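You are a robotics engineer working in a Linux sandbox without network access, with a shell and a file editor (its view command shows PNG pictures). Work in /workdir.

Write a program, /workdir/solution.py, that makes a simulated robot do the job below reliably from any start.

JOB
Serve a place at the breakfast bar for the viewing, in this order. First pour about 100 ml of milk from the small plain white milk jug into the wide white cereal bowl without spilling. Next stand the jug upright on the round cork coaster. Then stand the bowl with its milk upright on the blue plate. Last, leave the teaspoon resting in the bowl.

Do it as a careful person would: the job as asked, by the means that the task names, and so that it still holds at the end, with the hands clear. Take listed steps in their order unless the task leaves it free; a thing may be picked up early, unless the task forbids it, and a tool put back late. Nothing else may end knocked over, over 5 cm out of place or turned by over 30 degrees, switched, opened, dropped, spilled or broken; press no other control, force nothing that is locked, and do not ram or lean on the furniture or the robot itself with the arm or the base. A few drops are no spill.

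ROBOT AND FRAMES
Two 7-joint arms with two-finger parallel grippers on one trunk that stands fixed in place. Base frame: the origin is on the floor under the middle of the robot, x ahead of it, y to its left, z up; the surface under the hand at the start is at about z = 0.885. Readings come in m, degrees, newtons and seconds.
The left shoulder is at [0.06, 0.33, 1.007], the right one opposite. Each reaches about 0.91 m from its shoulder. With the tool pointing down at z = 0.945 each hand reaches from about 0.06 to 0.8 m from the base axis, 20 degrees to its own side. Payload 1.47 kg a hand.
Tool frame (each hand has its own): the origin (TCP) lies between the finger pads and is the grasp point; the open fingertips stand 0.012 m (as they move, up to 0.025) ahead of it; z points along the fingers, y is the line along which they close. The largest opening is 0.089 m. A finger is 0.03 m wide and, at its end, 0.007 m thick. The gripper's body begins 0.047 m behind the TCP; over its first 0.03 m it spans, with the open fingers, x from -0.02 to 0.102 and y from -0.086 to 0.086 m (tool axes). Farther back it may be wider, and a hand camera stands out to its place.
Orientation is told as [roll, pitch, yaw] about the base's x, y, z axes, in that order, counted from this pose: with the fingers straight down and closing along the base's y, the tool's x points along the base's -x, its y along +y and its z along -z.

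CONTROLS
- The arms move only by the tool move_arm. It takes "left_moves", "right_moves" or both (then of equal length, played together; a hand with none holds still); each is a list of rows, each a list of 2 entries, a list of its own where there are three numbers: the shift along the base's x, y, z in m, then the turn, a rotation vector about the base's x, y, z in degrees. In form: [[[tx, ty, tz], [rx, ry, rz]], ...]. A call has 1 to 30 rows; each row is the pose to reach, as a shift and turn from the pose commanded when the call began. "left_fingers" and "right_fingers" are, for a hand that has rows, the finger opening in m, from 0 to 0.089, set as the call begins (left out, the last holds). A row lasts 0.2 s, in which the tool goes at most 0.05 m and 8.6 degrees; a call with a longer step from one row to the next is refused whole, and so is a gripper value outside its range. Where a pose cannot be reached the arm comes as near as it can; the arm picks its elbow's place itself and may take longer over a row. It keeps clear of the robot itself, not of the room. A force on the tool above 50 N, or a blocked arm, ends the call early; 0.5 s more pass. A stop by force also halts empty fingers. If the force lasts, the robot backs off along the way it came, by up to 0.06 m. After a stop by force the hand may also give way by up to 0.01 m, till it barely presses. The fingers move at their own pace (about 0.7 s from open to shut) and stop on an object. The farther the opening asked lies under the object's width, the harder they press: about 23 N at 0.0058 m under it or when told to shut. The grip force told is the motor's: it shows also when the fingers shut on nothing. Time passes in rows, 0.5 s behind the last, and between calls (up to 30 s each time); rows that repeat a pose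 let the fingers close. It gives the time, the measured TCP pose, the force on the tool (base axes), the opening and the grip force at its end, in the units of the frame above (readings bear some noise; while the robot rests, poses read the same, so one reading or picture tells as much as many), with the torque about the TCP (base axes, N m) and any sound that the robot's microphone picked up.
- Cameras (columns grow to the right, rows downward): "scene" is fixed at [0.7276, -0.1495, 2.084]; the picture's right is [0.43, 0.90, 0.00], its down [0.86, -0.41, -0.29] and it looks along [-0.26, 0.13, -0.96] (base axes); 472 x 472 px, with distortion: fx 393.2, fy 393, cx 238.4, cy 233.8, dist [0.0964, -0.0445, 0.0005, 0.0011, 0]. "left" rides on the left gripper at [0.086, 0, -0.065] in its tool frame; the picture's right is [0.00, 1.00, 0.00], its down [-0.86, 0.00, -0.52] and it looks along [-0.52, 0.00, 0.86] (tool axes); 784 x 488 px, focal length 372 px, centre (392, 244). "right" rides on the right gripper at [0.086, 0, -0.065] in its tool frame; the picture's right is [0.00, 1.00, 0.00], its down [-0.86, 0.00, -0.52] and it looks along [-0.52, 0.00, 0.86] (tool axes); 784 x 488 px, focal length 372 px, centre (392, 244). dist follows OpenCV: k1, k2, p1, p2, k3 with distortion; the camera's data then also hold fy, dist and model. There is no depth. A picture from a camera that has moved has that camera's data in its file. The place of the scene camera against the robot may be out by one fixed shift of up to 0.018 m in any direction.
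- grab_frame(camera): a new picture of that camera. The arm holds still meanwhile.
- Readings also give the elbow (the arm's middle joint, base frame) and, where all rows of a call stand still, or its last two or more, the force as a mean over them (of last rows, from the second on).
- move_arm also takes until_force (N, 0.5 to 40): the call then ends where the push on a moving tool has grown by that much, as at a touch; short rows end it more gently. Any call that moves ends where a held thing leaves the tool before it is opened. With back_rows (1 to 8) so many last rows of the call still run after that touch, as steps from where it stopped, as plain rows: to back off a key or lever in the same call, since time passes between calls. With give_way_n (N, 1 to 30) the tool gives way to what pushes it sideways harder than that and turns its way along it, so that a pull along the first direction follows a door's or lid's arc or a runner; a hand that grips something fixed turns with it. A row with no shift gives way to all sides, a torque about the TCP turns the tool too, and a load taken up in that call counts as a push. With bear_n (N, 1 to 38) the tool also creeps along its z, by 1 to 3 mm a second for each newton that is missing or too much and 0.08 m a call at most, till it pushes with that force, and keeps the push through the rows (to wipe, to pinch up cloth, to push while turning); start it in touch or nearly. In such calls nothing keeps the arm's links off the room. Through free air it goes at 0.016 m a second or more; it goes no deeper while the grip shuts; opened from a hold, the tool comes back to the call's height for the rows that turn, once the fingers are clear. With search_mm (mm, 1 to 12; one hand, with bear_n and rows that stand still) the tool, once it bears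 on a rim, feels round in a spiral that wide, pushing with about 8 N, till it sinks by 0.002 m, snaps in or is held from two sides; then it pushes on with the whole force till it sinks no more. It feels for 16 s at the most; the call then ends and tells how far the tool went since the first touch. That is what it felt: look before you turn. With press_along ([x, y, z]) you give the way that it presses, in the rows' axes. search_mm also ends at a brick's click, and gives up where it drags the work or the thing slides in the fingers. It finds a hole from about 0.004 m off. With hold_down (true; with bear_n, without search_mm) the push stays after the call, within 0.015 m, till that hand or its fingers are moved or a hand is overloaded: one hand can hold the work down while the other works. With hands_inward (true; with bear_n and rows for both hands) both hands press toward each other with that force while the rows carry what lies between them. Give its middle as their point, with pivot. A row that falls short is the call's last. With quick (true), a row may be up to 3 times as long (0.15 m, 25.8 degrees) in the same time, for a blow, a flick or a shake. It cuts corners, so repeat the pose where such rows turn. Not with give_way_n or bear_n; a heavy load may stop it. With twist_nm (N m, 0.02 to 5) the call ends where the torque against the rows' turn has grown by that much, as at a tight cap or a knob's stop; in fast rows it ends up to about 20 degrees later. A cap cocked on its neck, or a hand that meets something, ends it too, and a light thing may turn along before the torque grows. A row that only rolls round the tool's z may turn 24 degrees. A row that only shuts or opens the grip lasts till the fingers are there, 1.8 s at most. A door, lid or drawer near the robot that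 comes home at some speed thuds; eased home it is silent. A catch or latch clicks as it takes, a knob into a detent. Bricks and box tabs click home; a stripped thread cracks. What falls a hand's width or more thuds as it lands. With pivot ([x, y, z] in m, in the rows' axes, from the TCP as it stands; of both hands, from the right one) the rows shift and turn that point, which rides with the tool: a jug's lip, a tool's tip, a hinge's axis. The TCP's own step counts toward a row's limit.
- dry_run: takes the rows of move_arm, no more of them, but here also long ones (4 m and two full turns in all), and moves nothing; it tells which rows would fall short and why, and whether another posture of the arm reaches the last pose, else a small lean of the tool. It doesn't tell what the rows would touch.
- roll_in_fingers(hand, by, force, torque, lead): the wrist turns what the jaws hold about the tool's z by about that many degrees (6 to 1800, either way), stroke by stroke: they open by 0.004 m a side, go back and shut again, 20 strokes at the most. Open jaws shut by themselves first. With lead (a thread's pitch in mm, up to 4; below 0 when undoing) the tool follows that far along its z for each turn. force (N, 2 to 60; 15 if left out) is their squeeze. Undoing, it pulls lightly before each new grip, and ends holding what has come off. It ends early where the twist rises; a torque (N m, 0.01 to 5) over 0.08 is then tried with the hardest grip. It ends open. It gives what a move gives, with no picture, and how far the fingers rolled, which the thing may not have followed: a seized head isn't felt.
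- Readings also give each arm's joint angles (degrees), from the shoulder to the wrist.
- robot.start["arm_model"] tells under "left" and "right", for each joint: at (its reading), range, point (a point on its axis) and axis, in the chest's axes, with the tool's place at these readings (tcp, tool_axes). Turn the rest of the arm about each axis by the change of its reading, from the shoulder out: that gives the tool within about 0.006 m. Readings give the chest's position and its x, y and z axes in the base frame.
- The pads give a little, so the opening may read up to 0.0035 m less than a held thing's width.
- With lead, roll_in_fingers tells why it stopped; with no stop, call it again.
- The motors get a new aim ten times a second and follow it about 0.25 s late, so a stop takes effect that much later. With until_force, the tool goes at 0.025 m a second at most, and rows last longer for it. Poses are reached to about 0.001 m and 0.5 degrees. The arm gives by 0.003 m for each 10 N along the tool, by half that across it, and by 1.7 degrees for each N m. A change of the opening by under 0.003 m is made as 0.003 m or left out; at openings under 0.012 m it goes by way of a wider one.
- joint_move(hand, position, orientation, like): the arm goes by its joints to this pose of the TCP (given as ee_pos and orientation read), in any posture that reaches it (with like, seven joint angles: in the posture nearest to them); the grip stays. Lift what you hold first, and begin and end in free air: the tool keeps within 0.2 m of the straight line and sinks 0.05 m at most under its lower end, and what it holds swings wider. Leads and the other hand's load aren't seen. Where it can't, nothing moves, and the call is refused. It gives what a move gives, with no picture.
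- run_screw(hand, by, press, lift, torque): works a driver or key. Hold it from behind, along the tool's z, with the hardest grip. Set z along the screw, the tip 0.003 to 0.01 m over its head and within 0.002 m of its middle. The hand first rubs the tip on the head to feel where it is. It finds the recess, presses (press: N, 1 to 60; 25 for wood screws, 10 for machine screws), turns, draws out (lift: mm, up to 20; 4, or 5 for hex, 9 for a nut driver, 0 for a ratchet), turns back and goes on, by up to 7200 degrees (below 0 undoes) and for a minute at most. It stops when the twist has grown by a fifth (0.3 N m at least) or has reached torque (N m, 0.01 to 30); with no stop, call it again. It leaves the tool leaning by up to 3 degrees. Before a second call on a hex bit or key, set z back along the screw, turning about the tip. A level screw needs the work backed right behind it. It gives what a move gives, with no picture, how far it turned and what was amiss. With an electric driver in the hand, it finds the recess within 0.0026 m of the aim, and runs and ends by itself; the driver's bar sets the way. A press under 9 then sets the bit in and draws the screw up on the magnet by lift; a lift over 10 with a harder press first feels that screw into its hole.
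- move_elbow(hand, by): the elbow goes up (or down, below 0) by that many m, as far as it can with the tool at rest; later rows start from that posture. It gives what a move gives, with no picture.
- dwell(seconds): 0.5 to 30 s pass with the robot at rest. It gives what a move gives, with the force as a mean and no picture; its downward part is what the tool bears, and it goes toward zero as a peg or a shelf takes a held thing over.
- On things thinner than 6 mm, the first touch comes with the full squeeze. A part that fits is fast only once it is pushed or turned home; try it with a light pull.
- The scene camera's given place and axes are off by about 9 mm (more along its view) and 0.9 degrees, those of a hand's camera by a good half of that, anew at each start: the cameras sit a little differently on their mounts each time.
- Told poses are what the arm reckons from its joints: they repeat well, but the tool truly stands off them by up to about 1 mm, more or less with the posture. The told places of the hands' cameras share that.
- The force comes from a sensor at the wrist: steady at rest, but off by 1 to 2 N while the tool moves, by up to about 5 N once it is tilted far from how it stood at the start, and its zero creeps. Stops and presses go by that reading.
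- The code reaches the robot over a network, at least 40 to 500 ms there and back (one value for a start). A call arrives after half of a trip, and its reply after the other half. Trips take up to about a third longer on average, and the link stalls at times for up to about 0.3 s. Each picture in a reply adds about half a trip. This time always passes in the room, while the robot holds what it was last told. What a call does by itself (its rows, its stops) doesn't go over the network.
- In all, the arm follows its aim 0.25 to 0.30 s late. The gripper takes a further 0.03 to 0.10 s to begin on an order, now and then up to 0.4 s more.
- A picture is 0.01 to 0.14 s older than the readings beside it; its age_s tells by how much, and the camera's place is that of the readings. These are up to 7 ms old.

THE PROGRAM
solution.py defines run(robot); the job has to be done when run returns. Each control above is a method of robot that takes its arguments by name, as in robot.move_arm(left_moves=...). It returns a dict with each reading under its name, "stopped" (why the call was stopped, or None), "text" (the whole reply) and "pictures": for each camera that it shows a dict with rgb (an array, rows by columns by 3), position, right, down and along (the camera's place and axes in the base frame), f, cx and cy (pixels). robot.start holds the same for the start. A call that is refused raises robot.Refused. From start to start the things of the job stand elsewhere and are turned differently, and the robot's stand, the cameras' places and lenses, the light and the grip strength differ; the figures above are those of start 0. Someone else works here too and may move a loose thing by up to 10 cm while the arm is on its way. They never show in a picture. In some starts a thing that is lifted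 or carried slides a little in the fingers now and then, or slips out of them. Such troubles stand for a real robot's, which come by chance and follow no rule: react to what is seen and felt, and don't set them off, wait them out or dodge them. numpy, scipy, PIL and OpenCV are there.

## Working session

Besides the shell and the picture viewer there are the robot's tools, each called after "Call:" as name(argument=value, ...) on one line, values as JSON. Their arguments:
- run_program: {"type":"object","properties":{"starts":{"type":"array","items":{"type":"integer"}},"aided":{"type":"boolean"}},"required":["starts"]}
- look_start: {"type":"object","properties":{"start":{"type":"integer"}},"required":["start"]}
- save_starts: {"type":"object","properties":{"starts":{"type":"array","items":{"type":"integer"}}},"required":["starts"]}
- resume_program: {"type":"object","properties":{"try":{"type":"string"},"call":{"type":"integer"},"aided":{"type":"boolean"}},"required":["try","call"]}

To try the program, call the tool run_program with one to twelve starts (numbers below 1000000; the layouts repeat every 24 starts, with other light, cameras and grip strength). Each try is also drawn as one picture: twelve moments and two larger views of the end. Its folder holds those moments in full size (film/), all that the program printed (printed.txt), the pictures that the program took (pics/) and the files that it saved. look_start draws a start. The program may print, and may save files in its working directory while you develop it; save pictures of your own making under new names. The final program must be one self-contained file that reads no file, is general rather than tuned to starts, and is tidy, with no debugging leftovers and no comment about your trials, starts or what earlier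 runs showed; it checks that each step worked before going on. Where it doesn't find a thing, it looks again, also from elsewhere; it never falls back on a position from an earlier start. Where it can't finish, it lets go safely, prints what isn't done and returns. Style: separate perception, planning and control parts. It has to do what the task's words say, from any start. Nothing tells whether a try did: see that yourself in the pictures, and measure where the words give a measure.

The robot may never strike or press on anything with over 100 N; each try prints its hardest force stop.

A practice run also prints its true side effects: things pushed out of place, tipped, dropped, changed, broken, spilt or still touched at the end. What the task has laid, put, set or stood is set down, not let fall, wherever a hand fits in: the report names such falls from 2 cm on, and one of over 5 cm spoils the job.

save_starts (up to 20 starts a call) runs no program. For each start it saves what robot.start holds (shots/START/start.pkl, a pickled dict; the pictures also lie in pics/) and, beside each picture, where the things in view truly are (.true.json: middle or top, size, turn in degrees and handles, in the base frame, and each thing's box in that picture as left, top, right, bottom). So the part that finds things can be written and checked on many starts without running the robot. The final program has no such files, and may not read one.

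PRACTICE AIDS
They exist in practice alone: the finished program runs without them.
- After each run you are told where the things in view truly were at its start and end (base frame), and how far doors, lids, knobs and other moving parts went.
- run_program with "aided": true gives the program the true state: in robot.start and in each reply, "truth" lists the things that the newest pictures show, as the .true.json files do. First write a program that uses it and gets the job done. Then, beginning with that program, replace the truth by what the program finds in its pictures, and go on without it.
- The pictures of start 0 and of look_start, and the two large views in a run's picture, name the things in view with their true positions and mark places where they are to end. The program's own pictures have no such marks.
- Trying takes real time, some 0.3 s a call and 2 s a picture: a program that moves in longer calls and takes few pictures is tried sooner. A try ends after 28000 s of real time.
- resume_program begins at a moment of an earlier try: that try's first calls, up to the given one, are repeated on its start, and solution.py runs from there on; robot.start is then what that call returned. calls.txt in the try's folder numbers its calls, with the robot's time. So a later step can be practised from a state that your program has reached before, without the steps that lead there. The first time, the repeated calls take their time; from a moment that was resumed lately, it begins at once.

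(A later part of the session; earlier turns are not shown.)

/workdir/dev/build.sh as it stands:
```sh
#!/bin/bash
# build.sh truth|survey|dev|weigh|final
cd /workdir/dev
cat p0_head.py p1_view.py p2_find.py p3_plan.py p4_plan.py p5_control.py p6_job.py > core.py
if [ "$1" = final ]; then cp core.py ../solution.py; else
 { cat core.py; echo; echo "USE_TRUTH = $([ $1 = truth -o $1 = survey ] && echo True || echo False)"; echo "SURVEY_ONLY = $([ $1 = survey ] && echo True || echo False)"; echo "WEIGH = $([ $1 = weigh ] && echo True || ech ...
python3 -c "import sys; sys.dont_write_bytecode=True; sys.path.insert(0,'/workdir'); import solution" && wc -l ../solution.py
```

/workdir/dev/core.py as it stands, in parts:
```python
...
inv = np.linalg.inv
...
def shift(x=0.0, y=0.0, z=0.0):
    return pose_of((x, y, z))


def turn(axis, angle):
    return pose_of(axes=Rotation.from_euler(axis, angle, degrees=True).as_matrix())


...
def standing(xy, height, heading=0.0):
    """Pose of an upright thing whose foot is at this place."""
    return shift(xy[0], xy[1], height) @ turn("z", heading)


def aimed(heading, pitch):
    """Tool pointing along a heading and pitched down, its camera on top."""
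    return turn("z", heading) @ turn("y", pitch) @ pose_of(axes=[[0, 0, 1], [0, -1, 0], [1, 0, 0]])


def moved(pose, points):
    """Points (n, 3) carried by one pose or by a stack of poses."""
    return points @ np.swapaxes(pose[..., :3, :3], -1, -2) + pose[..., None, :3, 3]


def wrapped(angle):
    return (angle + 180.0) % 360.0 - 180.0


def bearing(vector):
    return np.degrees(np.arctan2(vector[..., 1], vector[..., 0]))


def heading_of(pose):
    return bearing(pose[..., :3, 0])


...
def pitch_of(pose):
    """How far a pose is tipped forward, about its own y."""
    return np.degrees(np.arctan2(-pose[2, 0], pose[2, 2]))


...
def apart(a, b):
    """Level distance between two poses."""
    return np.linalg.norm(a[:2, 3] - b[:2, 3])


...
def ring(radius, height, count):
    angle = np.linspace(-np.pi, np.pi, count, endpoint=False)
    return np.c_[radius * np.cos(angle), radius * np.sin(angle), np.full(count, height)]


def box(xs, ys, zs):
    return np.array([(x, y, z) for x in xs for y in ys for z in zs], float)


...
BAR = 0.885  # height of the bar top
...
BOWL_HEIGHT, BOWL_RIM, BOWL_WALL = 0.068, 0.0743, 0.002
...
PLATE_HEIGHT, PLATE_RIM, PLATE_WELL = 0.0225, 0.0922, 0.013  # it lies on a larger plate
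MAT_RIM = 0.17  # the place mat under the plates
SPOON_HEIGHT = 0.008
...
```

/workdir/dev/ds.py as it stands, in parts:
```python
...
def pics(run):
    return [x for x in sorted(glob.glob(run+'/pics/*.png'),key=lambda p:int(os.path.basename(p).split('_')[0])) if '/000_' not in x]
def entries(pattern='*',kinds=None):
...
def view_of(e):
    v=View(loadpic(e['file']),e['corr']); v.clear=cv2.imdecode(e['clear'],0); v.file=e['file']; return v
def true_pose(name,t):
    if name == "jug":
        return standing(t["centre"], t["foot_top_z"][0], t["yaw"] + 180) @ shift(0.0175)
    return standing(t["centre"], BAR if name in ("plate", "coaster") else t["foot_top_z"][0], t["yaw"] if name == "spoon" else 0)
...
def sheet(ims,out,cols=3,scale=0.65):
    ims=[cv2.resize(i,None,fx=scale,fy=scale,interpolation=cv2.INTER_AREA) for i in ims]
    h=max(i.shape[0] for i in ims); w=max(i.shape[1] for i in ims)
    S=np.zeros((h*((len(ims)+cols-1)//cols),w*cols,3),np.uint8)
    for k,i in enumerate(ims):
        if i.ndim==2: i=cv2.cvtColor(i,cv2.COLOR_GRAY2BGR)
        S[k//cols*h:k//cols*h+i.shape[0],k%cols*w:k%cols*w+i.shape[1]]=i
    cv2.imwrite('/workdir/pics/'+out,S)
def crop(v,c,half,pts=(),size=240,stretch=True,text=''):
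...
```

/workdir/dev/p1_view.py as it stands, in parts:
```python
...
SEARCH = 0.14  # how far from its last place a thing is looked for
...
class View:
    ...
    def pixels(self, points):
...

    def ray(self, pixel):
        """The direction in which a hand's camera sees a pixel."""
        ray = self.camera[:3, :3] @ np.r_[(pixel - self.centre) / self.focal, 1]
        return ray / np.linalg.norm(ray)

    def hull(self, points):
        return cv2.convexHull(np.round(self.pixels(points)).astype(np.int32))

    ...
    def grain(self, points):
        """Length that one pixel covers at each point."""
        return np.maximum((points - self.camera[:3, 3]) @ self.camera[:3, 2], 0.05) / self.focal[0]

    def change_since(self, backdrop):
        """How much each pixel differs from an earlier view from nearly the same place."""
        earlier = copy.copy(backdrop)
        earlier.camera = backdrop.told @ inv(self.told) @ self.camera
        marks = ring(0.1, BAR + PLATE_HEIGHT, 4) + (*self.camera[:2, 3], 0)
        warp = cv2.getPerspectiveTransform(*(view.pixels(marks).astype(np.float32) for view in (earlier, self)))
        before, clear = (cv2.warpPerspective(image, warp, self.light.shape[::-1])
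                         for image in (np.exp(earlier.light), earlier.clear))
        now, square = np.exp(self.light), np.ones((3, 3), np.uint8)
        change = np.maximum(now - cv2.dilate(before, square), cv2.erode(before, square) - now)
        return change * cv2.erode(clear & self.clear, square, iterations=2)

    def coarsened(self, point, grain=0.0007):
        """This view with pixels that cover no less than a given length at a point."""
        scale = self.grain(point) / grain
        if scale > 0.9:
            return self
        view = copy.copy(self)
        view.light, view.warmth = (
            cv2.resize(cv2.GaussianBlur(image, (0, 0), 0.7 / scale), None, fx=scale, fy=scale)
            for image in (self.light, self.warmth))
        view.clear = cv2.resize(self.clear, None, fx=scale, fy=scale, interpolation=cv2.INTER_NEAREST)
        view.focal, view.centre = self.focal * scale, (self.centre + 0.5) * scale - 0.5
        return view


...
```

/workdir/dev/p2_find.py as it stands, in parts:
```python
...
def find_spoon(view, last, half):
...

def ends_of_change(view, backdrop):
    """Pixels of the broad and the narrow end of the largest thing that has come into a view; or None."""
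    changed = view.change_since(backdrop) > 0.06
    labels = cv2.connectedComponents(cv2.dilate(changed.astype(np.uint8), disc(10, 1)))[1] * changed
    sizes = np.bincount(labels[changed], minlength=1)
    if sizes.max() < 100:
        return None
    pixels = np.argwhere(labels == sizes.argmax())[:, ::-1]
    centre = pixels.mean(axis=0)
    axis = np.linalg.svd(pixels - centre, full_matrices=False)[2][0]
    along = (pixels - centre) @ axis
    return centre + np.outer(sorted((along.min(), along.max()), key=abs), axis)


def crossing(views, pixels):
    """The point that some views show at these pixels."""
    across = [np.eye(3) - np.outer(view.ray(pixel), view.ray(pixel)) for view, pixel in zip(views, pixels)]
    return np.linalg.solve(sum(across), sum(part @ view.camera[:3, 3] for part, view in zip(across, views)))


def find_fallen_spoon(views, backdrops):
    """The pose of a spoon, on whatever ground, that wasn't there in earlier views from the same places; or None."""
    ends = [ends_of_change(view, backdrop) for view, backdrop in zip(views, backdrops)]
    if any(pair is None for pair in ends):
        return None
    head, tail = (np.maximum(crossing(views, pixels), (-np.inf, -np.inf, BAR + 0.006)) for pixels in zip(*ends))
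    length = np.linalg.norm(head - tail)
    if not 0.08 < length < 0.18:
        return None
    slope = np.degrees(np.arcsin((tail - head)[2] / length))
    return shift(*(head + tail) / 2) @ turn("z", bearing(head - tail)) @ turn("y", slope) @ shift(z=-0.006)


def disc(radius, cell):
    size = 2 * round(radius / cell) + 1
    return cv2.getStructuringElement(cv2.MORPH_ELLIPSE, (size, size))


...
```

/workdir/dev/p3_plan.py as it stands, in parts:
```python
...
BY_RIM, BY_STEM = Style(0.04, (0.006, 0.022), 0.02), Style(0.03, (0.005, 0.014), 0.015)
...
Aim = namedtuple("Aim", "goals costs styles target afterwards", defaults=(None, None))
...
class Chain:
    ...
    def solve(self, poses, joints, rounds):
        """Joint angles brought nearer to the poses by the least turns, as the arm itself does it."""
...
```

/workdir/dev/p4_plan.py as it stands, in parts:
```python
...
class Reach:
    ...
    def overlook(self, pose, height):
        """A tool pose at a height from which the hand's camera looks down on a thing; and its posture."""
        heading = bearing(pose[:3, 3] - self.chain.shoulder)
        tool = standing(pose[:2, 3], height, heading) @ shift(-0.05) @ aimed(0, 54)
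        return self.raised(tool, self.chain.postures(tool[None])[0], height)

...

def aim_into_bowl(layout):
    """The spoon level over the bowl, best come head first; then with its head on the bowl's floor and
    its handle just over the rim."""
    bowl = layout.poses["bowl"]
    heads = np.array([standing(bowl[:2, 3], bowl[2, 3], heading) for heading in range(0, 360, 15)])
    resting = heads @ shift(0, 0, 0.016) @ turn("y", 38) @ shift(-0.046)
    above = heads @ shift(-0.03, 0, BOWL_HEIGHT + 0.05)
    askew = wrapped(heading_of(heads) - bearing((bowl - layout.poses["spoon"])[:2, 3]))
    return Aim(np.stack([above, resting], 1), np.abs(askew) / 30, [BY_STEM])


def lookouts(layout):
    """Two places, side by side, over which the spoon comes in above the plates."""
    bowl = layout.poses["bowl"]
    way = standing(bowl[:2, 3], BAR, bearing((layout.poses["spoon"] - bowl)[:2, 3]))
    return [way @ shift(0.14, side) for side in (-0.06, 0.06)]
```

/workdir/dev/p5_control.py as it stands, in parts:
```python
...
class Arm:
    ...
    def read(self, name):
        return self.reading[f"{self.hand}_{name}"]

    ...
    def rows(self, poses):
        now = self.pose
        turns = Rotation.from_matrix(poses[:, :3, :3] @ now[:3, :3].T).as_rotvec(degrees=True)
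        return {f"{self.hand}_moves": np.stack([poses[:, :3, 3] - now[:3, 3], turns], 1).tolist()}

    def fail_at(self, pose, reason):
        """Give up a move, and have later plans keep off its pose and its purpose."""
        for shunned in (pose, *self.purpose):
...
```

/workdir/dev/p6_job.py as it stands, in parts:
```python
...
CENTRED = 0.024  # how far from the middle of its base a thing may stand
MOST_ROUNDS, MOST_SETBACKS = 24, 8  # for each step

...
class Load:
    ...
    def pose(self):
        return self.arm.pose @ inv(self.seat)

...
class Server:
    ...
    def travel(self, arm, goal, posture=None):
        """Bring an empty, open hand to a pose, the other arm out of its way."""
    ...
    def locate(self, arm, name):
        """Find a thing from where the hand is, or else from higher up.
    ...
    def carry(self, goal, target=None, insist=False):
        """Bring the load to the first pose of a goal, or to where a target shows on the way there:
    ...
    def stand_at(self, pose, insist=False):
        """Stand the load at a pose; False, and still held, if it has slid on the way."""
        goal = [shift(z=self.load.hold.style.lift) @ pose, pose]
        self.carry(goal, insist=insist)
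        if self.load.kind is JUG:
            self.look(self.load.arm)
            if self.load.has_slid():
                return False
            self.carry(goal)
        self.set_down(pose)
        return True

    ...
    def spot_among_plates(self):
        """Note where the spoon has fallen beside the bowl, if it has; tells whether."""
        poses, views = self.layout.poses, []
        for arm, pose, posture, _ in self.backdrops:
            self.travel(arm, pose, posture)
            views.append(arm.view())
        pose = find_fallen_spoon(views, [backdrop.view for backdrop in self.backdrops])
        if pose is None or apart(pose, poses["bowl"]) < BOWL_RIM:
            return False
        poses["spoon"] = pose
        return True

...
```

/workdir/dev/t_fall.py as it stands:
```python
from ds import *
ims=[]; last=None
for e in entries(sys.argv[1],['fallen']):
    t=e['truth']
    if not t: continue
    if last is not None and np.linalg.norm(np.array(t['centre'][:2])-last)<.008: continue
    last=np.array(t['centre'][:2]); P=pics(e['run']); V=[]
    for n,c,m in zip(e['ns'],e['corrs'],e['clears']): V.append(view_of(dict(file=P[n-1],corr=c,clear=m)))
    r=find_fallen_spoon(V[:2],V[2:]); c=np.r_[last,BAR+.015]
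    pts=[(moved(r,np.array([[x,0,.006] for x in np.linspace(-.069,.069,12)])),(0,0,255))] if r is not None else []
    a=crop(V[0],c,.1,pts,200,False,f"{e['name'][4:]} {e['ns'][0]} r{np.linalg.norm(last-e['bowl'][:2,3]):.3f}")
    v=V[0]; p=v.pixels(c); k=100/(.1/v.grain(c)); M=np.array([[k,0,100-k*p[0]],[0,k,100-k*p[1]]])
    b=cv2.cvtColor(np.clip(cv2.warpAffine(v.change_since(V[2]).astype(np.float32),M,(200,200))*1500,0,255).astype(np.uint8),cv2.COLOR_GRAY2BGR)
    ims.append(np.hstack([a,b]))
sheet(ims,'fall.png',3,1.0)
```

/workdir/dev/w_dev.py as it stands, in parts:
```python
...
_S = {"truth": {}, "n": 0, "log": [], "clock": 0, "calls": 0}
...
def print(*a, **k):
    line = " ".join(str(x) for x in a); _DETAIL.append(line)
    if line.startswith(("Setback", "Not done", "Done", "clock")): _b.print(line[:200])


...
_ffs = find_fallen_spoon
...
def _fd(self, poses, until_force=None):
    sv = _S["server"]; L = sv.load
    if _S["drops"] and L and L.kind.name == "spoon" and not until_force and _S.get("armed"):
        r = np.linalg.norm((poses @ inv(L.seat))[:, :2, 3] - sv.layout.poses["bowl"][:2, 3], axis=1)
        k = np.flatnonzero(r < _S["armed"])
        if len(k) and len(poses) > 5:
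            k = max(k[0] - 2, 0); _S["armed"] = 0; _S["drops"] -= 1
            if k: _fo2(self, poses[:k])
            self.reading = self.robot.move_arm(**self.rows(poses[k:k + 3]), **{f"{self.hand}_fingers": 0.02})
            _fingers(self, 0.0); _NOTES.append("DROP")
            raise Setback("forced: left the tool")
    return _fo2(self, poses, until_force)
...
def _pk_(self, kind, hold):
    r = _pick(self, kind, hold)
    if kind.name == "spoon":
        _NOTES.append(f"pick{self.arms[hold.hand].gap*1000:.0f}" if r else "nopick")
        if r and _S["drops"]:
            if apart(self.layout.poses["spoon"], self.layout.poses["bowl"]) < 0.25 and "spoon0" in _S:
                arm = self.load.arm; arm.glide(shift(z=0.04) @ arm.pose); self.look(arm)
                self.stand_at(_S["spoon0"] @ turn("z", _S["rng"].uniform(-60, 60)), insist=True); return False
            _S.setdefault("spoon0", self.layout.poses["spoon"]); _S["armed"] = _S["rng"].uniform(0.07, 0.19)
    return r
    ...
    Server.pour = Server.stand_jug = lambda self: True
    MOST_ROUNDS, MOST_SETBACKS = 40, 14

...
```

View /workdir/pics/fall.png

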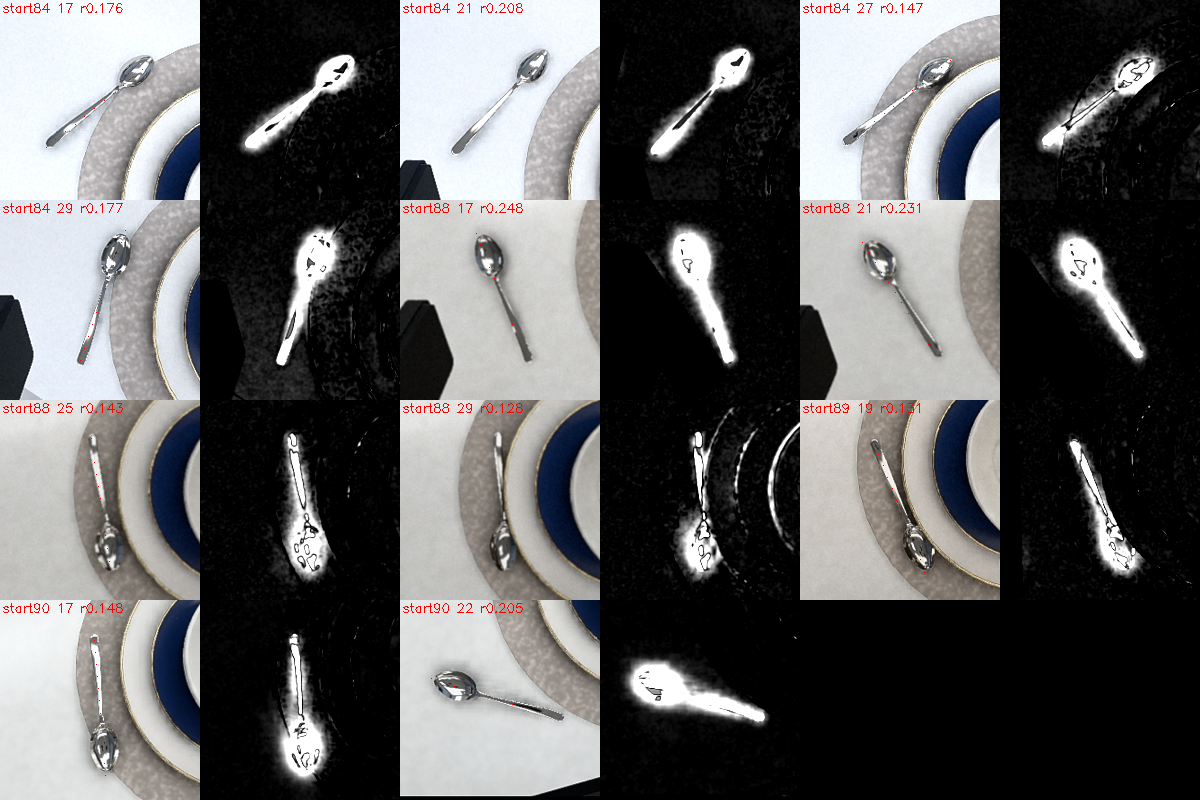

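```bash
cd /workdir/dev && python3 - <<'EOF'
def sub(path, old, new):
    s=open(path).read(); assert s.count(old)==1, (path, s.count(old), old[:60]); open(path,'w').write(s.replace(old,new))
sub('p5_control.py','''        turns = Rotation.from_matrix(poses[:, :3, :3] @ now[:3, :3].T).as_rotvec(degrees=True)
''','''        turns = Rotation.from_matrix(poses[:, :3, :3] @ now[:3, :3].T).as_rotvec(degrees=True)
        for last, this in zip(turns, turns[1:]):
            if np.linalg.norm(this - last) > 180:  # past a half turn, keep on turning the same way
                this -= 360 * this / np.linalg.norm(this)
''')
sub('p4_plan.py','''        heading = bearing(pose[:3, 3] - self.chain.shoulder)
        tool = standing(pose[:2, 3], height, heading) @ shift(-0.05) @ aimed(0, 54)
''','''        offset = (pose[:3, 3] - self.chain.shoulder)[:2]
        close = np.clip((0.5 - np.linalg.norm(offset)) / 0.2, 0, 1)
        tool = standing(pose[:2, 3], height, bearing(offset)) @ shift(0.05 * (close - 1)) @ aimed(0, 54 + 22 * close)
''')
s=open('p4_plan.py').read()
a=s.index("def aim_into_bowl"); b=s.index("def lookouts")
s=s[:a]+'''def aim_into_bowl(layout):
    """The spoon beside the plates and facing the bowl, unless it is already nearer; level over the bowl;
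    then with its head on the bowl's floor and its handle just over the rim."""
    bowl, spoon = layout.poses["bowl"], layout.poses["spoon"]
    askew = np.arange(-180, 180, 15)
    heads = np.array([standing(bowl[:2, 3], bowl[2, 3], bearing((bowl - spoon)[:2, 3]) + angle) for angle in askew])
    goals = [heads @ shift(-0.03, 0, BOWL_HEIGHT + 0.05), heads @ shift(z=0.016) @ turn("y", 38) @ shift(-0.046)]
    if apart(spoon, bowl) > MAT_RIM + 0.03:
        goals.insert(0, heads @ shift(-MAT_RIM - 0.08, 0, BAR + 0.025 - bowl[2, 3]))
    return Aim(np.stack(goals, 1), np.abs(askew) / 20, [BY_STEM])


'''+s[b:]
open('p4_plan.py','w').write(s)
sub('p6_job.py','''        self.carry(goal)
        if not self.locate(arm, "bowl"):
''','''        for leg in range(len(goal) - 1):
            self.carry(goal[leg:])
        if not self.locate(arm, "bowl"):
''')
sub('w_dev.py','''            if apart(self.layout.poses["spoon"], self.layout.poses["bowl"]) < 0.25 and "spoon0" in _S:''','''            if apart(self.layout.poses["spoon"], self.layout.poses["bowl"]) < 0.2 and "spoon0" in _S:''')
sub('w_dev.py','''self.stand_at(_S["spoon0"] @ turn("z", _S["rng"].uniform(-60, 60)), insist=True); return False''','''b = self.layout.poses["bowl"]; d = bearing((b - _S["spoon0"])[:2, 3]); self.stand_at(standing(b[:2, 3], BAR, d) @ shift(-0.26) @ turn("z", _S["rng"].uniform(-30, 30)), insist=True); return False''')
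sub('w_dev.py','MOST_ROUNDS, MOST_SETBACKS = 40, 14','MOST_ROUNDS, MOST_SETBACKS = 14, 8')
EOF
./build.sh drop 4; python3 - <<'EOF'
import json
for t in json.load(open('/workdir/shots/1/pics/000_scene.true.json')):
    if 'plate' in t['name'] or 'mat' in t['name'] or 'spoon' in t['name']: print(t['name'],t['size'],t['foot_top_z'])
EOF
```

```text
2257 ../solution.pyTraceback (most recent call last):
  File "<stdin>", line 3, in <module>
TypeError: string indices must be integers, not 'str'
```

Call:
run_program(starts=[88,89,90,91], aided=true)

```text
start 88: the program ran to its end; ended at 506 s after 238 calls; force stops 0; side effects: none; picture: runs/038_start88/film.png
truly, at the start (base frame, m): milk jug middle [0.806, 0.098, 0.935], turned -7.0 degrees; cereal bowl middle [0.385, -0.228, 0.919], turned 62.0 degrees; coaster middle [0.797, -0.139, 0.888], turned -139.0 degrees; side plate middle [0.45, 0.115, 0.903], turned -90.0 degrees; teaspoon middle [0.441, 0.41, 0.892], turned 27.0 degrees; round place mat middle [0.45, 0.805, 0.887], turned -90.0 degrees; tap lever middle [0.74, 0.694, 0.966], turned to 0.0 degrees (shut 0.0, open 50.0); teacup middle [0.695, 0.56, 0.92], turned 110.0 degrees; washing-up liquid pump middle [0.688, 0.88, 1.043], slid to -0.0 (shut 0.0, open 0.013); washing-up liquid bottle middle [0.675, 0.88, 0.946], turned -90.0 degrees; teapot lid middle [0.81, 0.453, 0.992], turned -90.0 degrees; teacup middle [0.695, 0.35, 0.92], turned -110.0 degrees; tea tray middle [0.76, 0.455, 0.893], turned -90.0 degrees; teapot middle [0.81, 0.455, 0.936], turned -90.0 degrees; tea bag middle [0.831, 0.595, 0.894]
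truly, at the end (base frame, m): milk jug middle [0.806, 0.098, 0.935], turned -7.0 degrees; cereal bowl middle [0.449, 0.113, 0.932], turned 77.0 degrees; coaster middle [0.797, -0.139, 0.888], turned -139.0 degrees; side plate middle [0.45, 0.115, 0.903], turned -90.0 degrees; teaspoon middle [0.466, 0.257, 0.907], turned -86.0 degrees
truly, parts that move: tap lever turns from 0 (shut) to 50 (open) degrees: 0 at the start, 0 to 0 on the way, 0 at the end; washing-up liquid pump slides from 0 (shut) to 13 (open) mm: -0 at the start, -0 to -0 on the way, -0 at the end
Setback: forced: left the tool
Setback: stopped in row 7 (left hand): the held thing left the tool; the commanded pose is now the measured one
Setback: stopped in row 5 (left hand): the held thing left the tool; the commanded pose is now the measured one
Setback: forced: left the tool
Setback: stopped in row 7 (left hand): the held thing left the tool; the commanded pose is now the measured one
Setback: forced: left the tool
Setback: stopped in row 16 (left hand): the held thing left the tool; the commanded pose is now the measured one
Setback: forced: left the tool
Setback: the spoon isn't in the fingers
Not done: leave the spoon in the bowl
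pick8 DROP fallen pick8 fallenNone streak0.01 spoon@23:moved44 pick8 fallenNone streak0.01 spoon@27:moved41 pick8 DROP fallen pick7 fallen pick6 DROP fallen pick8 fallenNone streak0.01 spoon@38:moved43 pick8 DROP
clock 505.5 calls 238 pics 38 cpu 49

start 89: the program ran to its end; ended at 642 s after 302 calls; force stops 0; side effects: none; picture: runs/038_start89/film.png
truly, at the start (base frame, m): milk jug middle [0.764, 0.198, 0.935], turned 153.0 degrees; cereal bowl middle [0.289, -0.095, 0.919], turned -101.0 degrees; coaster middle [0.853, -0.045, 0.888], turned -56.0 degrees; side plate middle [0.35, 0.165, 0.903], turned -90.0 degrees; teaspoon middle [0.302, 0.398, 0.892], turned 179.0 degrees; dinner plate middle [0.35, 0.165, 0.899], turned -90.0 degrees; round place mat middle [0.35, 0.165, 0.886], turned -90.0 degrees
truly, at the end (base frame, m): milk jug middle [0.764, 0.198, 0.935], turned 153.0 degrees; cereal bowl middle [0.35, 0.164, 0.932], turned -86.0 degrees; coaster middle [0.853, -0.045, 0.888], turned -56.0 degrees; side plate middle [0.35, 0.165, 0.903], turned -90.0 degrees; teaspoon middle [0.353, 0.135, 0.945], turned 99.0 degrees
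truly, parts that move: tap lever turns from 0 (shut) to 50 (open) degrees: 0 at the start, 0 to 0 on the way, 0 at the end
Setback: forced: left the tool
Setback: forced: left the tool
Setback: forced: left the tool
Setback: forced: left the tool
Done, with about 0 ml of milk in the bowl
pick8 DROP fallen pick6 fallenNone streak0.01 spoon@23:moved24 pick3 DROP fallen nopick fallen pick7 fallenNone streak0.02 spoon@32:moved41 pick8 DROP fallen pick8 fallenNone streak0.01 nopick fallen nopick fallenNone streak0.02 spoon@45:moved76 pick8 DROP fallen pick6 gs5.2 streak0.37
clock 642.0 calls 302 pics 49 cpu 54

start 90: the program ran to its end; ended at 414 s after 214 calls; force stops 0; side effects: none; picture: runs/038_start90/film.png
truly, at the start (base frame, m): milk jug middle [0.851, -0.003, 0.935], turned 175.0 degrees; cereal bowl middle [0.543, -0.333, 0.919], turned -123.0 degrees; coaster middle [0.719, -0.135, 0.888], turned -82.0 degrees; side plate middle [0.45, 0.065, 0.903], turned -90.0 degrees; teaspoon middle [0.333, 0.464, 0.892], turned 70.0 degrees; round place mat middle [0.45, 0.755, 0.887], turned -90.0 degrees; teacup middle [0.695, 0.51, 0.92], turned 110.0 degrees
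truly, at the end (base frame, m): milk jug middle [0.851, -0.003, 0.935], turned 175.0 degrees; cereal bowl middle [0.448, 0.066, 0.932], turned -77.0 degrees; coaster middle [0.719, -0.135, 0.888], turned -82.0 degrees; side plate middle [0.45, 0.065, 0.903], turned -90.0 degrees; teaspoon middle [0.438, 0.09, 0.941], turned 110.0 degrees
truly, parts that move: tap lever turns from 0 (shut) to 50 (open) degrees: 0 at the start, 0 to 0 on the way, 0 at the end
Setback: forced: left the tool
Setback: forced: left the tool
Setback: forced: left the tool
Setback: forced: left the tool
Done, with about 0 ml of milk in the bowl
swing29 close-spoon@15:0.19 nopick spoon@16:miss0.10 spoon@17:moved55 nopick pick3 DROP fallen pick8 fallen pick8 DROP fallen pick8 DROP fallen pick8 DROP fallen pick7 streak0.29
clock 413.8 calls 214 pics 34 cpu 44

start 91: the program ran to its end; ended at 507 s after 257 calls; force stops 0; side effects: none; picture: runs/038_start91/film.png
truly, at the start (base frame, m): milk jug middle [0.842, -0.15, 0.935], turned -106.0 degrees; cereal bowl middle [0.263, -0.453, 0.919], turned -178.0 degrees; coaster middle [0.712, -0.377, 0.888], turned -14.0 degrees; side plate middle [0.35, -0.035, 0.903], turned -90.0 degrees; teaspoon middle [0.329, 0.418, 0.892], turned -37.0 degrees; teacup middle [0.595, 0.41, 0.92], turned 110.0 degrees; round place mat middle [0.35, 0.655, 0.887], turned -90.0 degrees; tap lever middle [0.64, 0.545, 0.966], turned to 0.0 degrees (shut 0.0, open 50.0); teacup middle [0.595, 0.2, 0.92], turned -110.0 degrees; teapot lid middle [0.71, 0.303, 0.992], turned -90.0 degrees; washing-up liquid pump middle [0.588, 0.73, 1.043], slid to -0.0 (shut 0.0, open 0.013); tea tray middle [0.66, 0.305, 0.893], turned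 -90.0 degrees; teapot middle [0.71, 0.305, 0.936], turned -90.0 degrees
truly, at the end (base frame, m): milk jug middle [0.842, -0.15, 0.935], turned -106.0 degrees; cereal bowl middle [0.353, -0.036, 0.932], turned -88.0 degrees; coaster middle [0.712, -0.377, 0.888], turned -14.0 degrees; side plate middle [0.35, -0.035, 0.903], turned -90.0 degrees; teaspoon middle [0.352, -0.002, 0.947], turned -81.0 degrees
truly, parts that move: tap lever turns from 0 (shut) to 50 (open) degrees: 0 at the start, 0 to 0 on the way, 0 at the end; washing-up liquid pump slides from 0 (shut) to 13 (open) mm: -0 at the start, -0 to -0 on the way, -0 at the end
Setback: forced: left the tool
Setback: forced: left the tool
Setback: forced: left the tool
Setback: forced: left the tool
Done, with about 0 ml of milk in the bowl
close-spoon@15:-0.00 nopick spoon@16:moved66 nopick pick8 DROP fallen pick8 DROP fallen swing126 nopick fallen pick8 fallen pick8 DROP fallen pick8 fallen pick8 DROP fallen pick8 streak0.43
clock 506.9 calls 257 pics 38 cpu 47
```

```bash
cd /workdir/dev && python3 t_fall.py '038_*'; cd ../runs; for r in 038_start88 038_start89 038_start90 038_start91; do echo $r; grep -E "FALLEN [(]|shut gap|release spoon|SWING" $r/detail.txt | tail -n +4 | sed -E 's/ force.*z / z /; s/^ +//; s/\([0-9.,-]*\) //' | cut -c1-120; done
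```

```text
038_start88
[53] shut gap 0.0080 z 0.9145
[69] pic17 FALLEN h-95 slope -0 true r0.195 z[-0.003  0.02 ] tilt 13 yaw -95.0 err [-3.  2. -2.]
[77] shut gap 0.0083 z 0.9106
[104] shut gap 0.0080 z 0.9106
[128] shut gap 0.0080 z 0.9106
[144] pic28 FALLEN h-88 slope -0 true r0.224 z[-0.004  0.021] tilt 17 yaw -88.0 err [  1. -13.  -2.]
[152] shut gap 0.0071 z 0.9108
[164] pic30 FALLEN h-102 slope -0 true r0.266 z[-0.004  0.019] tilt 18 yaw -100.0 err [ -4. -27.  -2.]
[172] shut gap 0.0065 z 0.9112
[187] pic32 FALLEN h-87 slope -10 true r0.153 z[-0.003  0.045] tilt 14 yaw -89.0 err [-3. -1. -2.]
[194] shut gap 0.0080 z 0.9137
[222] shut gap 0.0080 z 0.9106
038_start89
[77] shut gap 0.0065 z 0.9109
[83] release spoon dz -1.0 gap 0.0065
[105] shut gap 0.0079 z 0.9140
[120] pic24 FALLEN h100 slope 16 true r0.203 z[-0.003  0.02 ] tilt 13 yaw -85.0 err [  1. -42.  13.]
[126] shut gap 0.0275 z 0.9173
[136] pic26 FALLEN h95 slope -0 true r0.203 z[0.    0.018] tilt 2 yaw -86.0 err [ -0. -36.  -3.]
[144] shut gap 0.0072 z 0.9198
[151] release spoon dz -3.0 gap 0.0072
[173] shut gap 0.0079 z 0.9107
[190] pic33 FALLEN h-71 slope -10 true r0.154 z[-0.001  0.044] tilt 13 yaw -74.0 err [-3. -4. -4.]
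[197] shut gap 0.0076 z 0.9144
[204] release spoon dz 3.8 gap 0.0076
[226] shut gap 0.0029 z 0.9144
[236] pic40 FALLEN h120 slope 82 true r0.263 z[-0.003  0.018] tilt 13 yaw -84.0 err [ 36. -59. 123.]
[242] shut gap 0.0000 z 1.0402
[263] shut gap 0.0079 z 0.9112
[278] pic46 FALLEN h97 slope 0 true r0.209 z[0.    0.018] tilt 2 yaw -82.0 err [  2. -37.  -3.]
[287] shut gap 0.0065 z 0.9206
[295] release spoon dz 38.0 gap 0.0052
038_start90
[75] shut gap 0.0080 z 0.9115
[92] pic22 FALLEN h-100 slope -9 true r0.144 z[-0.003  0.044] tilt 15 yaw -98.0 err [-1. -1. -4.]
[99] shut gap 0.0080 z 0.9151
[106] release spoon dz 1.7 gap 0.008
[116] pic25 FALLEN h-54 slope -0 true r0.259 z[-0.004  0.019] tilt 18 yaw -55.0 err [ 1.  1. -2.]
[124] shut gap 0.0080 z 0.9108
[141] pic27 FALLEN h-74 slope -0 true r0.230 z[-0.001  0.016] tilt 5 yaw -75.0 err [ 0. -1. -2.]
[149] shut gap 0.0080 z 0.9105
[164] pic29 FALLEN h-65 slope -0 true r0.203 z[-0.004  0.021] tilt 18 yaw -65.0 err [ 2. -2. -2.]
[172] shut gap 0.0080 z 0.9110
[188] pic31 FALLEN h93 slope -0 true r0.210 z[-0.002  0.015] tilt 177 yaw -87.0 err [-1.  3. -0.]
[196] shut gap 0.0068 z 0.9106
[206] release spoon dz -6.6 gap 0.0068
038_start91
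[99] shut gap 0.0080 z 0.9122
[116] pic23 FALLEN h144 slope 72 true r0.156 z[-0.004  0.047] tilt 17 yaw -56.0 err [ 56. -31. 234.]
[117] SWING [ 72. -77.  -5. 145. -36.  64.  34.] [-0.2, -52.1, 6.8, 119.0, -146.2, -62.4, 149.0]
[121] shut gap 0.0000 z 1.1662
[129] pic25 FALLEN h-54 slope -10 true r0.156 z[-0.004  0.047] tilt 17 yaw -56.0 err [-5.  0. -3.]
[137] shut gap 0.0084 z 0.9139
[144] release spoon dz 6.2 gap 0.0084
[155] pic28 FALLEN h-77 slope -0 true r0.256 z[-0.001  0.015] tilt 5 yaw -78.0 err [-2. -2. -1.]
[164] shut gap 0.0080 z 0.9123
[180] pic30 FALLEN h-80 slope -0 true r0.195 z[-0.004  0.021] tilt 18 yaw -81.0 err [-2.  3. -2.]
[189] shut gap 0.0084 z 0.9118
[195] release spoon dz -0.8 gap 0.0084
[206] pic33 FALLEN h-64 slope -0 true r0.257 z[-0.004  0.019] tilt 18 yaw -64.0 err [-1. -0. -2.]
[217] shut gap 0.0080 z 0.9121
[233] pic35 FALLEN h-56 slope -1 true r0.196 z[-0.004  0.021] tilt 18 yaw -56.0 err [ 1. -1. -2.]
[242] shut gap 0.0080 z 0.9125
[249] release spoon dz -4.4 gap 0.008
```

View /workdir/pics/fall.png

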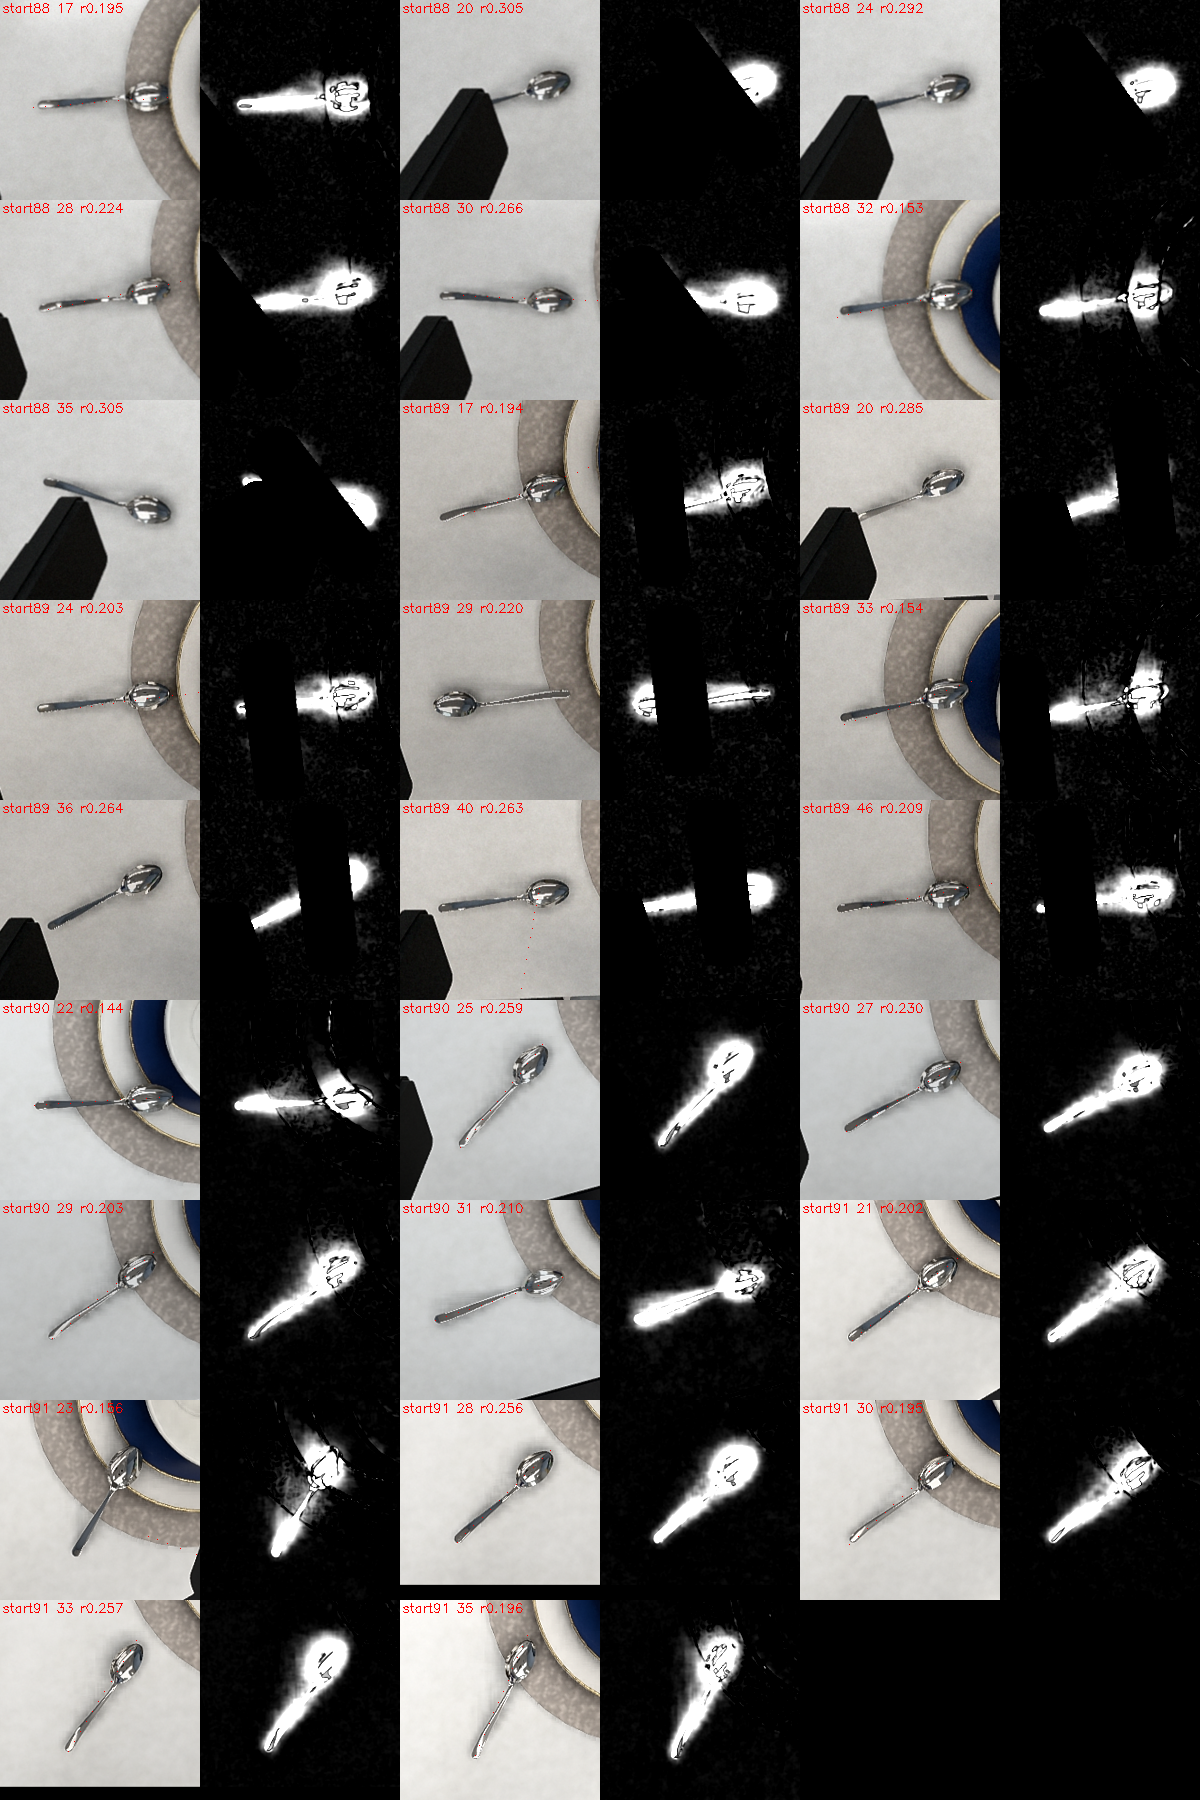

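```bash
cd /workdir/dev && python3 - <<'EOF'
def cut(path, a, b, new):
    s=open(path).read(); i=s.index(a); j=s.index(b,i); open(path,'w').write(s[:i]+new+s[j:])
cut('p1_view.py','    def change_since','    def coarsened','''    def without(self, backdrop):
        """This view with only what has changed since an earlier one from nearly the same place.

        What was hidden in that is taken to have looked like its surroundings.
        """
        earlier, view, square = copy.copy(backdrop), copy.copy(self), np.ones((3, 3), np.uint8)
        earlier.camera = backdrop.told @ inv(self.told) @ self.camera
        marks = ring(0.1, BAR + PLATE_HEIGHT, 4) + (*self.camera[:2, 3], 0)
        warp = cv2.getPerspectiveTransform(*(each.pixels(marks).astype(np.float32) for each in (earlier, self)))
        before = cv2.inpaint(100 * np.exp(earlier.light), 1 - earlier.clear, 3, cv2.INPAINT_NS) / 100
        before = cv2.warpPerspective(before, warp, self.light.shape[::-1], borderMode=cv2.BORDER_REPLICATE)
        now = np.exp(self.light)
        view.light = now - np.clip(now, cv2.erode(before, square), cv2.dilate(before, square))
        return view

''')
cut('p2_find.py','def ends_of_change','def crossing','')
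cut('p2_find.py','def crossing','def disc(','''def crossing(views, points):
    """Where the lines meet along which each of some views sees its point."""
    rays = [point - view.camera[:3, 3] for view, point in zip(views, points)]
    across = [np.eye(3) - np.outer(ray, ray) / (ray @ ray) for ray in rays]
    return np.linalg.solve(sum(across), sum(part @ point for part, point in zip(across, points)))


def find_fallen_spoon(views, last):
    """The pose of a spoon that may lie on or lean against the plates, from views that show nothing else; or None."""
    sightings = [find_spoon(view, last, SEARCH) for view in views]
    print([round(float(s.score),2) for s in sightings],end=' ')
    if min(sighting.score for sighting in sightings) < 0.2:
        return None
    ends = [moved(sighting.pose, box((0.046, -0.046), [0], [SPOON_HEIGHT])) for sighting in sightings]
    head, tail = (crossing(views, points) for points in zip(*ends))
    if max(abs(head[2] - BAR - 0.025), abs(tail[2] - BAR - 0.025)) > 0.06:
        return None
    head[2], tail[2] = max(head[2], BAR + SPOON_HEIGHT), max(tail[2], BAR + SPOON_HEIGHT)
    slope = np.degrees(np.arctan2((tail - head)[2], np.linalg.norm((head - tail)[:2])))
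    return shift(*(head + tail) / 2) @ turn("z", bearing(head - tail)) @ turn("y", slope) @ shift(z=-SPOON_HEIGHT)


''')
cut('p1_view.py','    def ray(','    def hull(','')
EOF
cat > t_fall.py <<'EOF'
from ds import *
ims=[]; last=None
for e in entries(sys.argv[1],['fallen']):
    t=e['truth']
    if not t: continue
    if last is not None and np.linalg.norm(np.array(t['centre'][:2])-last)<.008: continue
    last=np.array(t['centre'][:2]); P=pics(e['run']); V=[]
    for n,c,m in zip(e['ns'],e['corrs'],e['clears']): V.append(view_of(dict(file=P[n-1],corr=c,clear=m)))
    D=[a.without(b) for a,b in zip(V[:2],V[2:])]; rng=np.random.default_rng(e['ns'][0])
    print(e['name'][2:],e['ns'][0],f"r{np.linalg.norm(last-e['bowl'][:2,3]):.3f} top{t['foot_top_z'][1]-BAR:.3f} t{t['tilt']}",end=' ')
    r=find_fallen_spoon(D,standing(last+rng.normal(size=2)*.03,BAR,rng.uniform(0,360))); c=np.r_[last,BAR+.015]
    print(None if r is None else f"{((inv(true_pose('spoon',t))@r)[:2,3]*1000).round()} z{(r[2,3]-BAR)*1000:.0f} dh{wrapped(heading_of(r)-t['yaw']):.0f} sl{pitch_of(r):.0f}")
    pts=[(moved(r,np.array([[x,0,.006] for x in np.linspace(-.069,.069,12)])),(0,0,255))] if r is not None else []
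    a=crop(V[0],c,.1,pts,200,False,f"{e['name'][4:]} {e['ns'][0]}")
    v=V[0]; p=v.pixels(c); k=100/(.1/v.grain(c)); M=np.array([[k,0,100-k*p[0]],[0,k,100-k*p[1]]])
    b=cv2.cvtColor(np.clip(cv2.warpAffine((D[0].light*D[0].clear).astype(np.float32),M,(200,200))*300+128,0,255).astype(np.uint8),cv2.COLOR_GRAY2BGR)
    ims.append(np.hstack([a,b]))
sheet(ims,'fall.png',4,.75)
EOF
python3 t_fall.py '03[678]_*'
```

```text
6_start88 17 r0.231 top0.019 t18 [0.51, 0.53] [-5. -6.] z18 dh-1 sl1
6_start88 37 r0.227 top0.018 t13 [0.55, 0.57] [1. 1.] z0 dh2 sl-0
6_start88 39 r0.203 top0.019 t176 [0.53, 0.5] [-2.  0.] z0 dh-2 sl-0
7_start84 17 r0.176 top0.019 t171 [0.55, 0.53] [-0. -0.] z3 dh-3 sl3
7_start84 21 r0.208 top0.019 t176 [0.5, 0.62] [-1. -1.] z2 dh-4 sl1
7_start84 27 r0.147 top0.022 t176 [0.5, 0.44] [-2. -1.] z8 dh-2 sl5
7_start84 29 r0.177 top0.015 t2 [0.65, 0.6] [0. 0.] z0 dh0 sl-0
7_start88 17 r0.248 top0.014 t0 [0.62, 0.59] [ 0. -1.] z0 dh0 sl-0
7_start88 21 r0.231 top0.019 t18 [0.58, 0.55] [-1. -1.] z2 dh-1 sl0
7_start88 25 r0.143 top0.021 t13 [0.39, 0.46] [1. 3.] z5 dh4 sl-0
7_start88 29 r0.128 top0.021 t13 [0.34, 0.43] [1. 1.] z6 dh2 sl0
7_start89 19 r0.131 top0.018 t5 [0.4, 0.37] [ 3. -2.] z10 dh-2 sl-1
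7_start90 17 r0.148 top0.018 t5 [0.52, 0.54] [3. 1.] z5 dh1 sl-3
7_start90 22 r0.205 top0.014 t0 [0.66, 0.67] [1. 1.] z1 dh1 sl-1
8_start88 17 r0.195 top0.020 t13 [0.49, 0.44] [3. 0.] z4 dh1 sl-5
8_start88 20 r0.305 top0.015 t5 [0.39, 0.55] [ 3. -0.] z5 dh-1 sl-6
8_start88 24 r0.292 top0.014 t0 [0.45, 0.55] [ 4. -1.] z3 dh-0 sl-4
8_start88 28 r0.224 top0.021 t17 [0.45, 0.61] [ 1. -1.] z0 dh-2 sl-0
8_start88 30 r0.266 top0.019 t18 [0.56, 0.72] [-0. -2.] z0 dh-2 sl-0
8_start88 32 r0.153 top0.045 t14 [0.37, 0.32] [ 6. -0.] z13 dh1 sl-14
8_start88 35 r0.305 top0.015 t5 [0.54, 0.62] [ 1. -0.] z2 dh-0 sl-2
8_start89 17 r0.194 top0.019 t5 [0.47, 0.59] [-2. -2.] z0 dh-1 sl-0
8_start89 20 r0.285 top0.019 t18 [0.49, 0.61] [-1. -3.] z1 dh-1 sl-0
8_start89 24 r0.203 top0.020 t13 [0.52, 0.38] [ 4. -2.] z6 dh2 sl-5
8_start89 29 r0.220 top0.017 t2 [0.54, 0.53] [-1.  2.] z4 dh-1 sl-4
8_start89 33 r0.154 top0.044 t13 [0.46, 0.42] [-1. -2.] z17 dh1 sl-19
8_start89 36 r0.264 top0.018 t13 [0.69, 0.6] [-1. -1.] z1 dh2 sl-1
8_start89 40 r0.263 top0.018 t13 [0.6, 0.49] [ 0. -1.] z4 dh3 sl-5
8_start89 46 r0.209 top0.018 t2 [0.54, 0.6] [ 1. -2.] z3 dh-0 sl-4
8_start90 22 r0.144 top0.044 t15 [0.45, 0.37] [ 3. -1.] z14 dh-2 sl-4
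8_start90 25 r0.259 top0.019 t18 [0.54, 0.64] [-2. -0.] z0 dh-1 sl-0
8_start90 27 r0.230 top0.016 t5 [0.61, 0.62] [-1.  0.] z1 dh-0 sl-1
8_start90 29 r0.203 top0.021 t18 [0.47, 0.54] [ 1. -1.] z1 dh-4 sl-1
8_start90 31 r0.210 top0.015 t177 [0.45, 0.47] [-4.  1.] z3 dh1 sl4
8_start91 21 r0.202 top0.020 t13 [0.56, 0.52] [-1. -2.] z3 dh2 sl-3
8_start91 23 r0.156 top0.047 t17 [0.44, 0.49] [-4. -1.] z14 dh1 sl-17
8_start91 28 r0.256 top0.015 t5 [0.64, 0.63] [-2. -2.] z1 dh-0 sl-1
8_start91 30 r0.195 top0.021 t18 [0.46, 0.57] [-1. -3.] z3 dh-3 sl0
8_start91 33 r0.257 top0.019 t18 [0.52, 0.62] [-2. -3.] z1 dh-3 sl2
8_start91 35 r0.196 top0.021 t18 [0.49, 0.54] [-2. -3.] z3 dh-3 sl4
```

```bash
cd /workdir/dev && python3 - <<'EOF'
def sub(path, old, new):
    s=open(path).read(); assert s.count(old)==1, (path, s.count(old), old[:60]); open(path,'w').write(s.replace(old,new))
sub('p2_find.py',"""    print([round(float(s.score),2) for s in sightings],end=' ')
""","")
sub('p6_job.py','''        for arm, pose, posture, _ in self.backdrops:
            self.travel(arm, pose, posture)
            views.append(arm.view())
        pose = find_fallen_spoon(views, [backdrop.view for backdrop in self.backdrops])
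''','''        for arm, pose, posture, earlier in self.backdrops:
            self.travel(arm, pose, posture)
            views.append(arm.view().without(earlier))
        pose = find_fallen_spoon(views, poses["spoon"])
''')
sub('p6_job.py','MOST_ROUNDS, MOST_SETBACKS = 24, 8','MOST_ROUNDS, MOST_SETBACKS = 24, 12')
sub('w_dev.py','''def find_fallen_spoon(views, backdrops):
    r = _ffs(views, backdrops); t''','''def find_fallen_spoon(views, last):
    backdrops = [b.view for b in _S["server"].backdrops]
    r = _ffs(views, last); t''')
sub('w_dev.py','uniform(0.07, 0.19)','uniform(0.03, 0.13)')
sub('w_dev.py','''            k = max(k[0] - 2, 0);''','''            k = max(k[0] - 1, 0);''')
sub('w_dev.py','MOST_ROUNDS, MOST_SETBACKS = 14, 8','MOST_ROUNDS, MOST_SETBACKS = 14, 12')
EOF
./build.sh drop 3
```

```text
2244 ../solution.py
```

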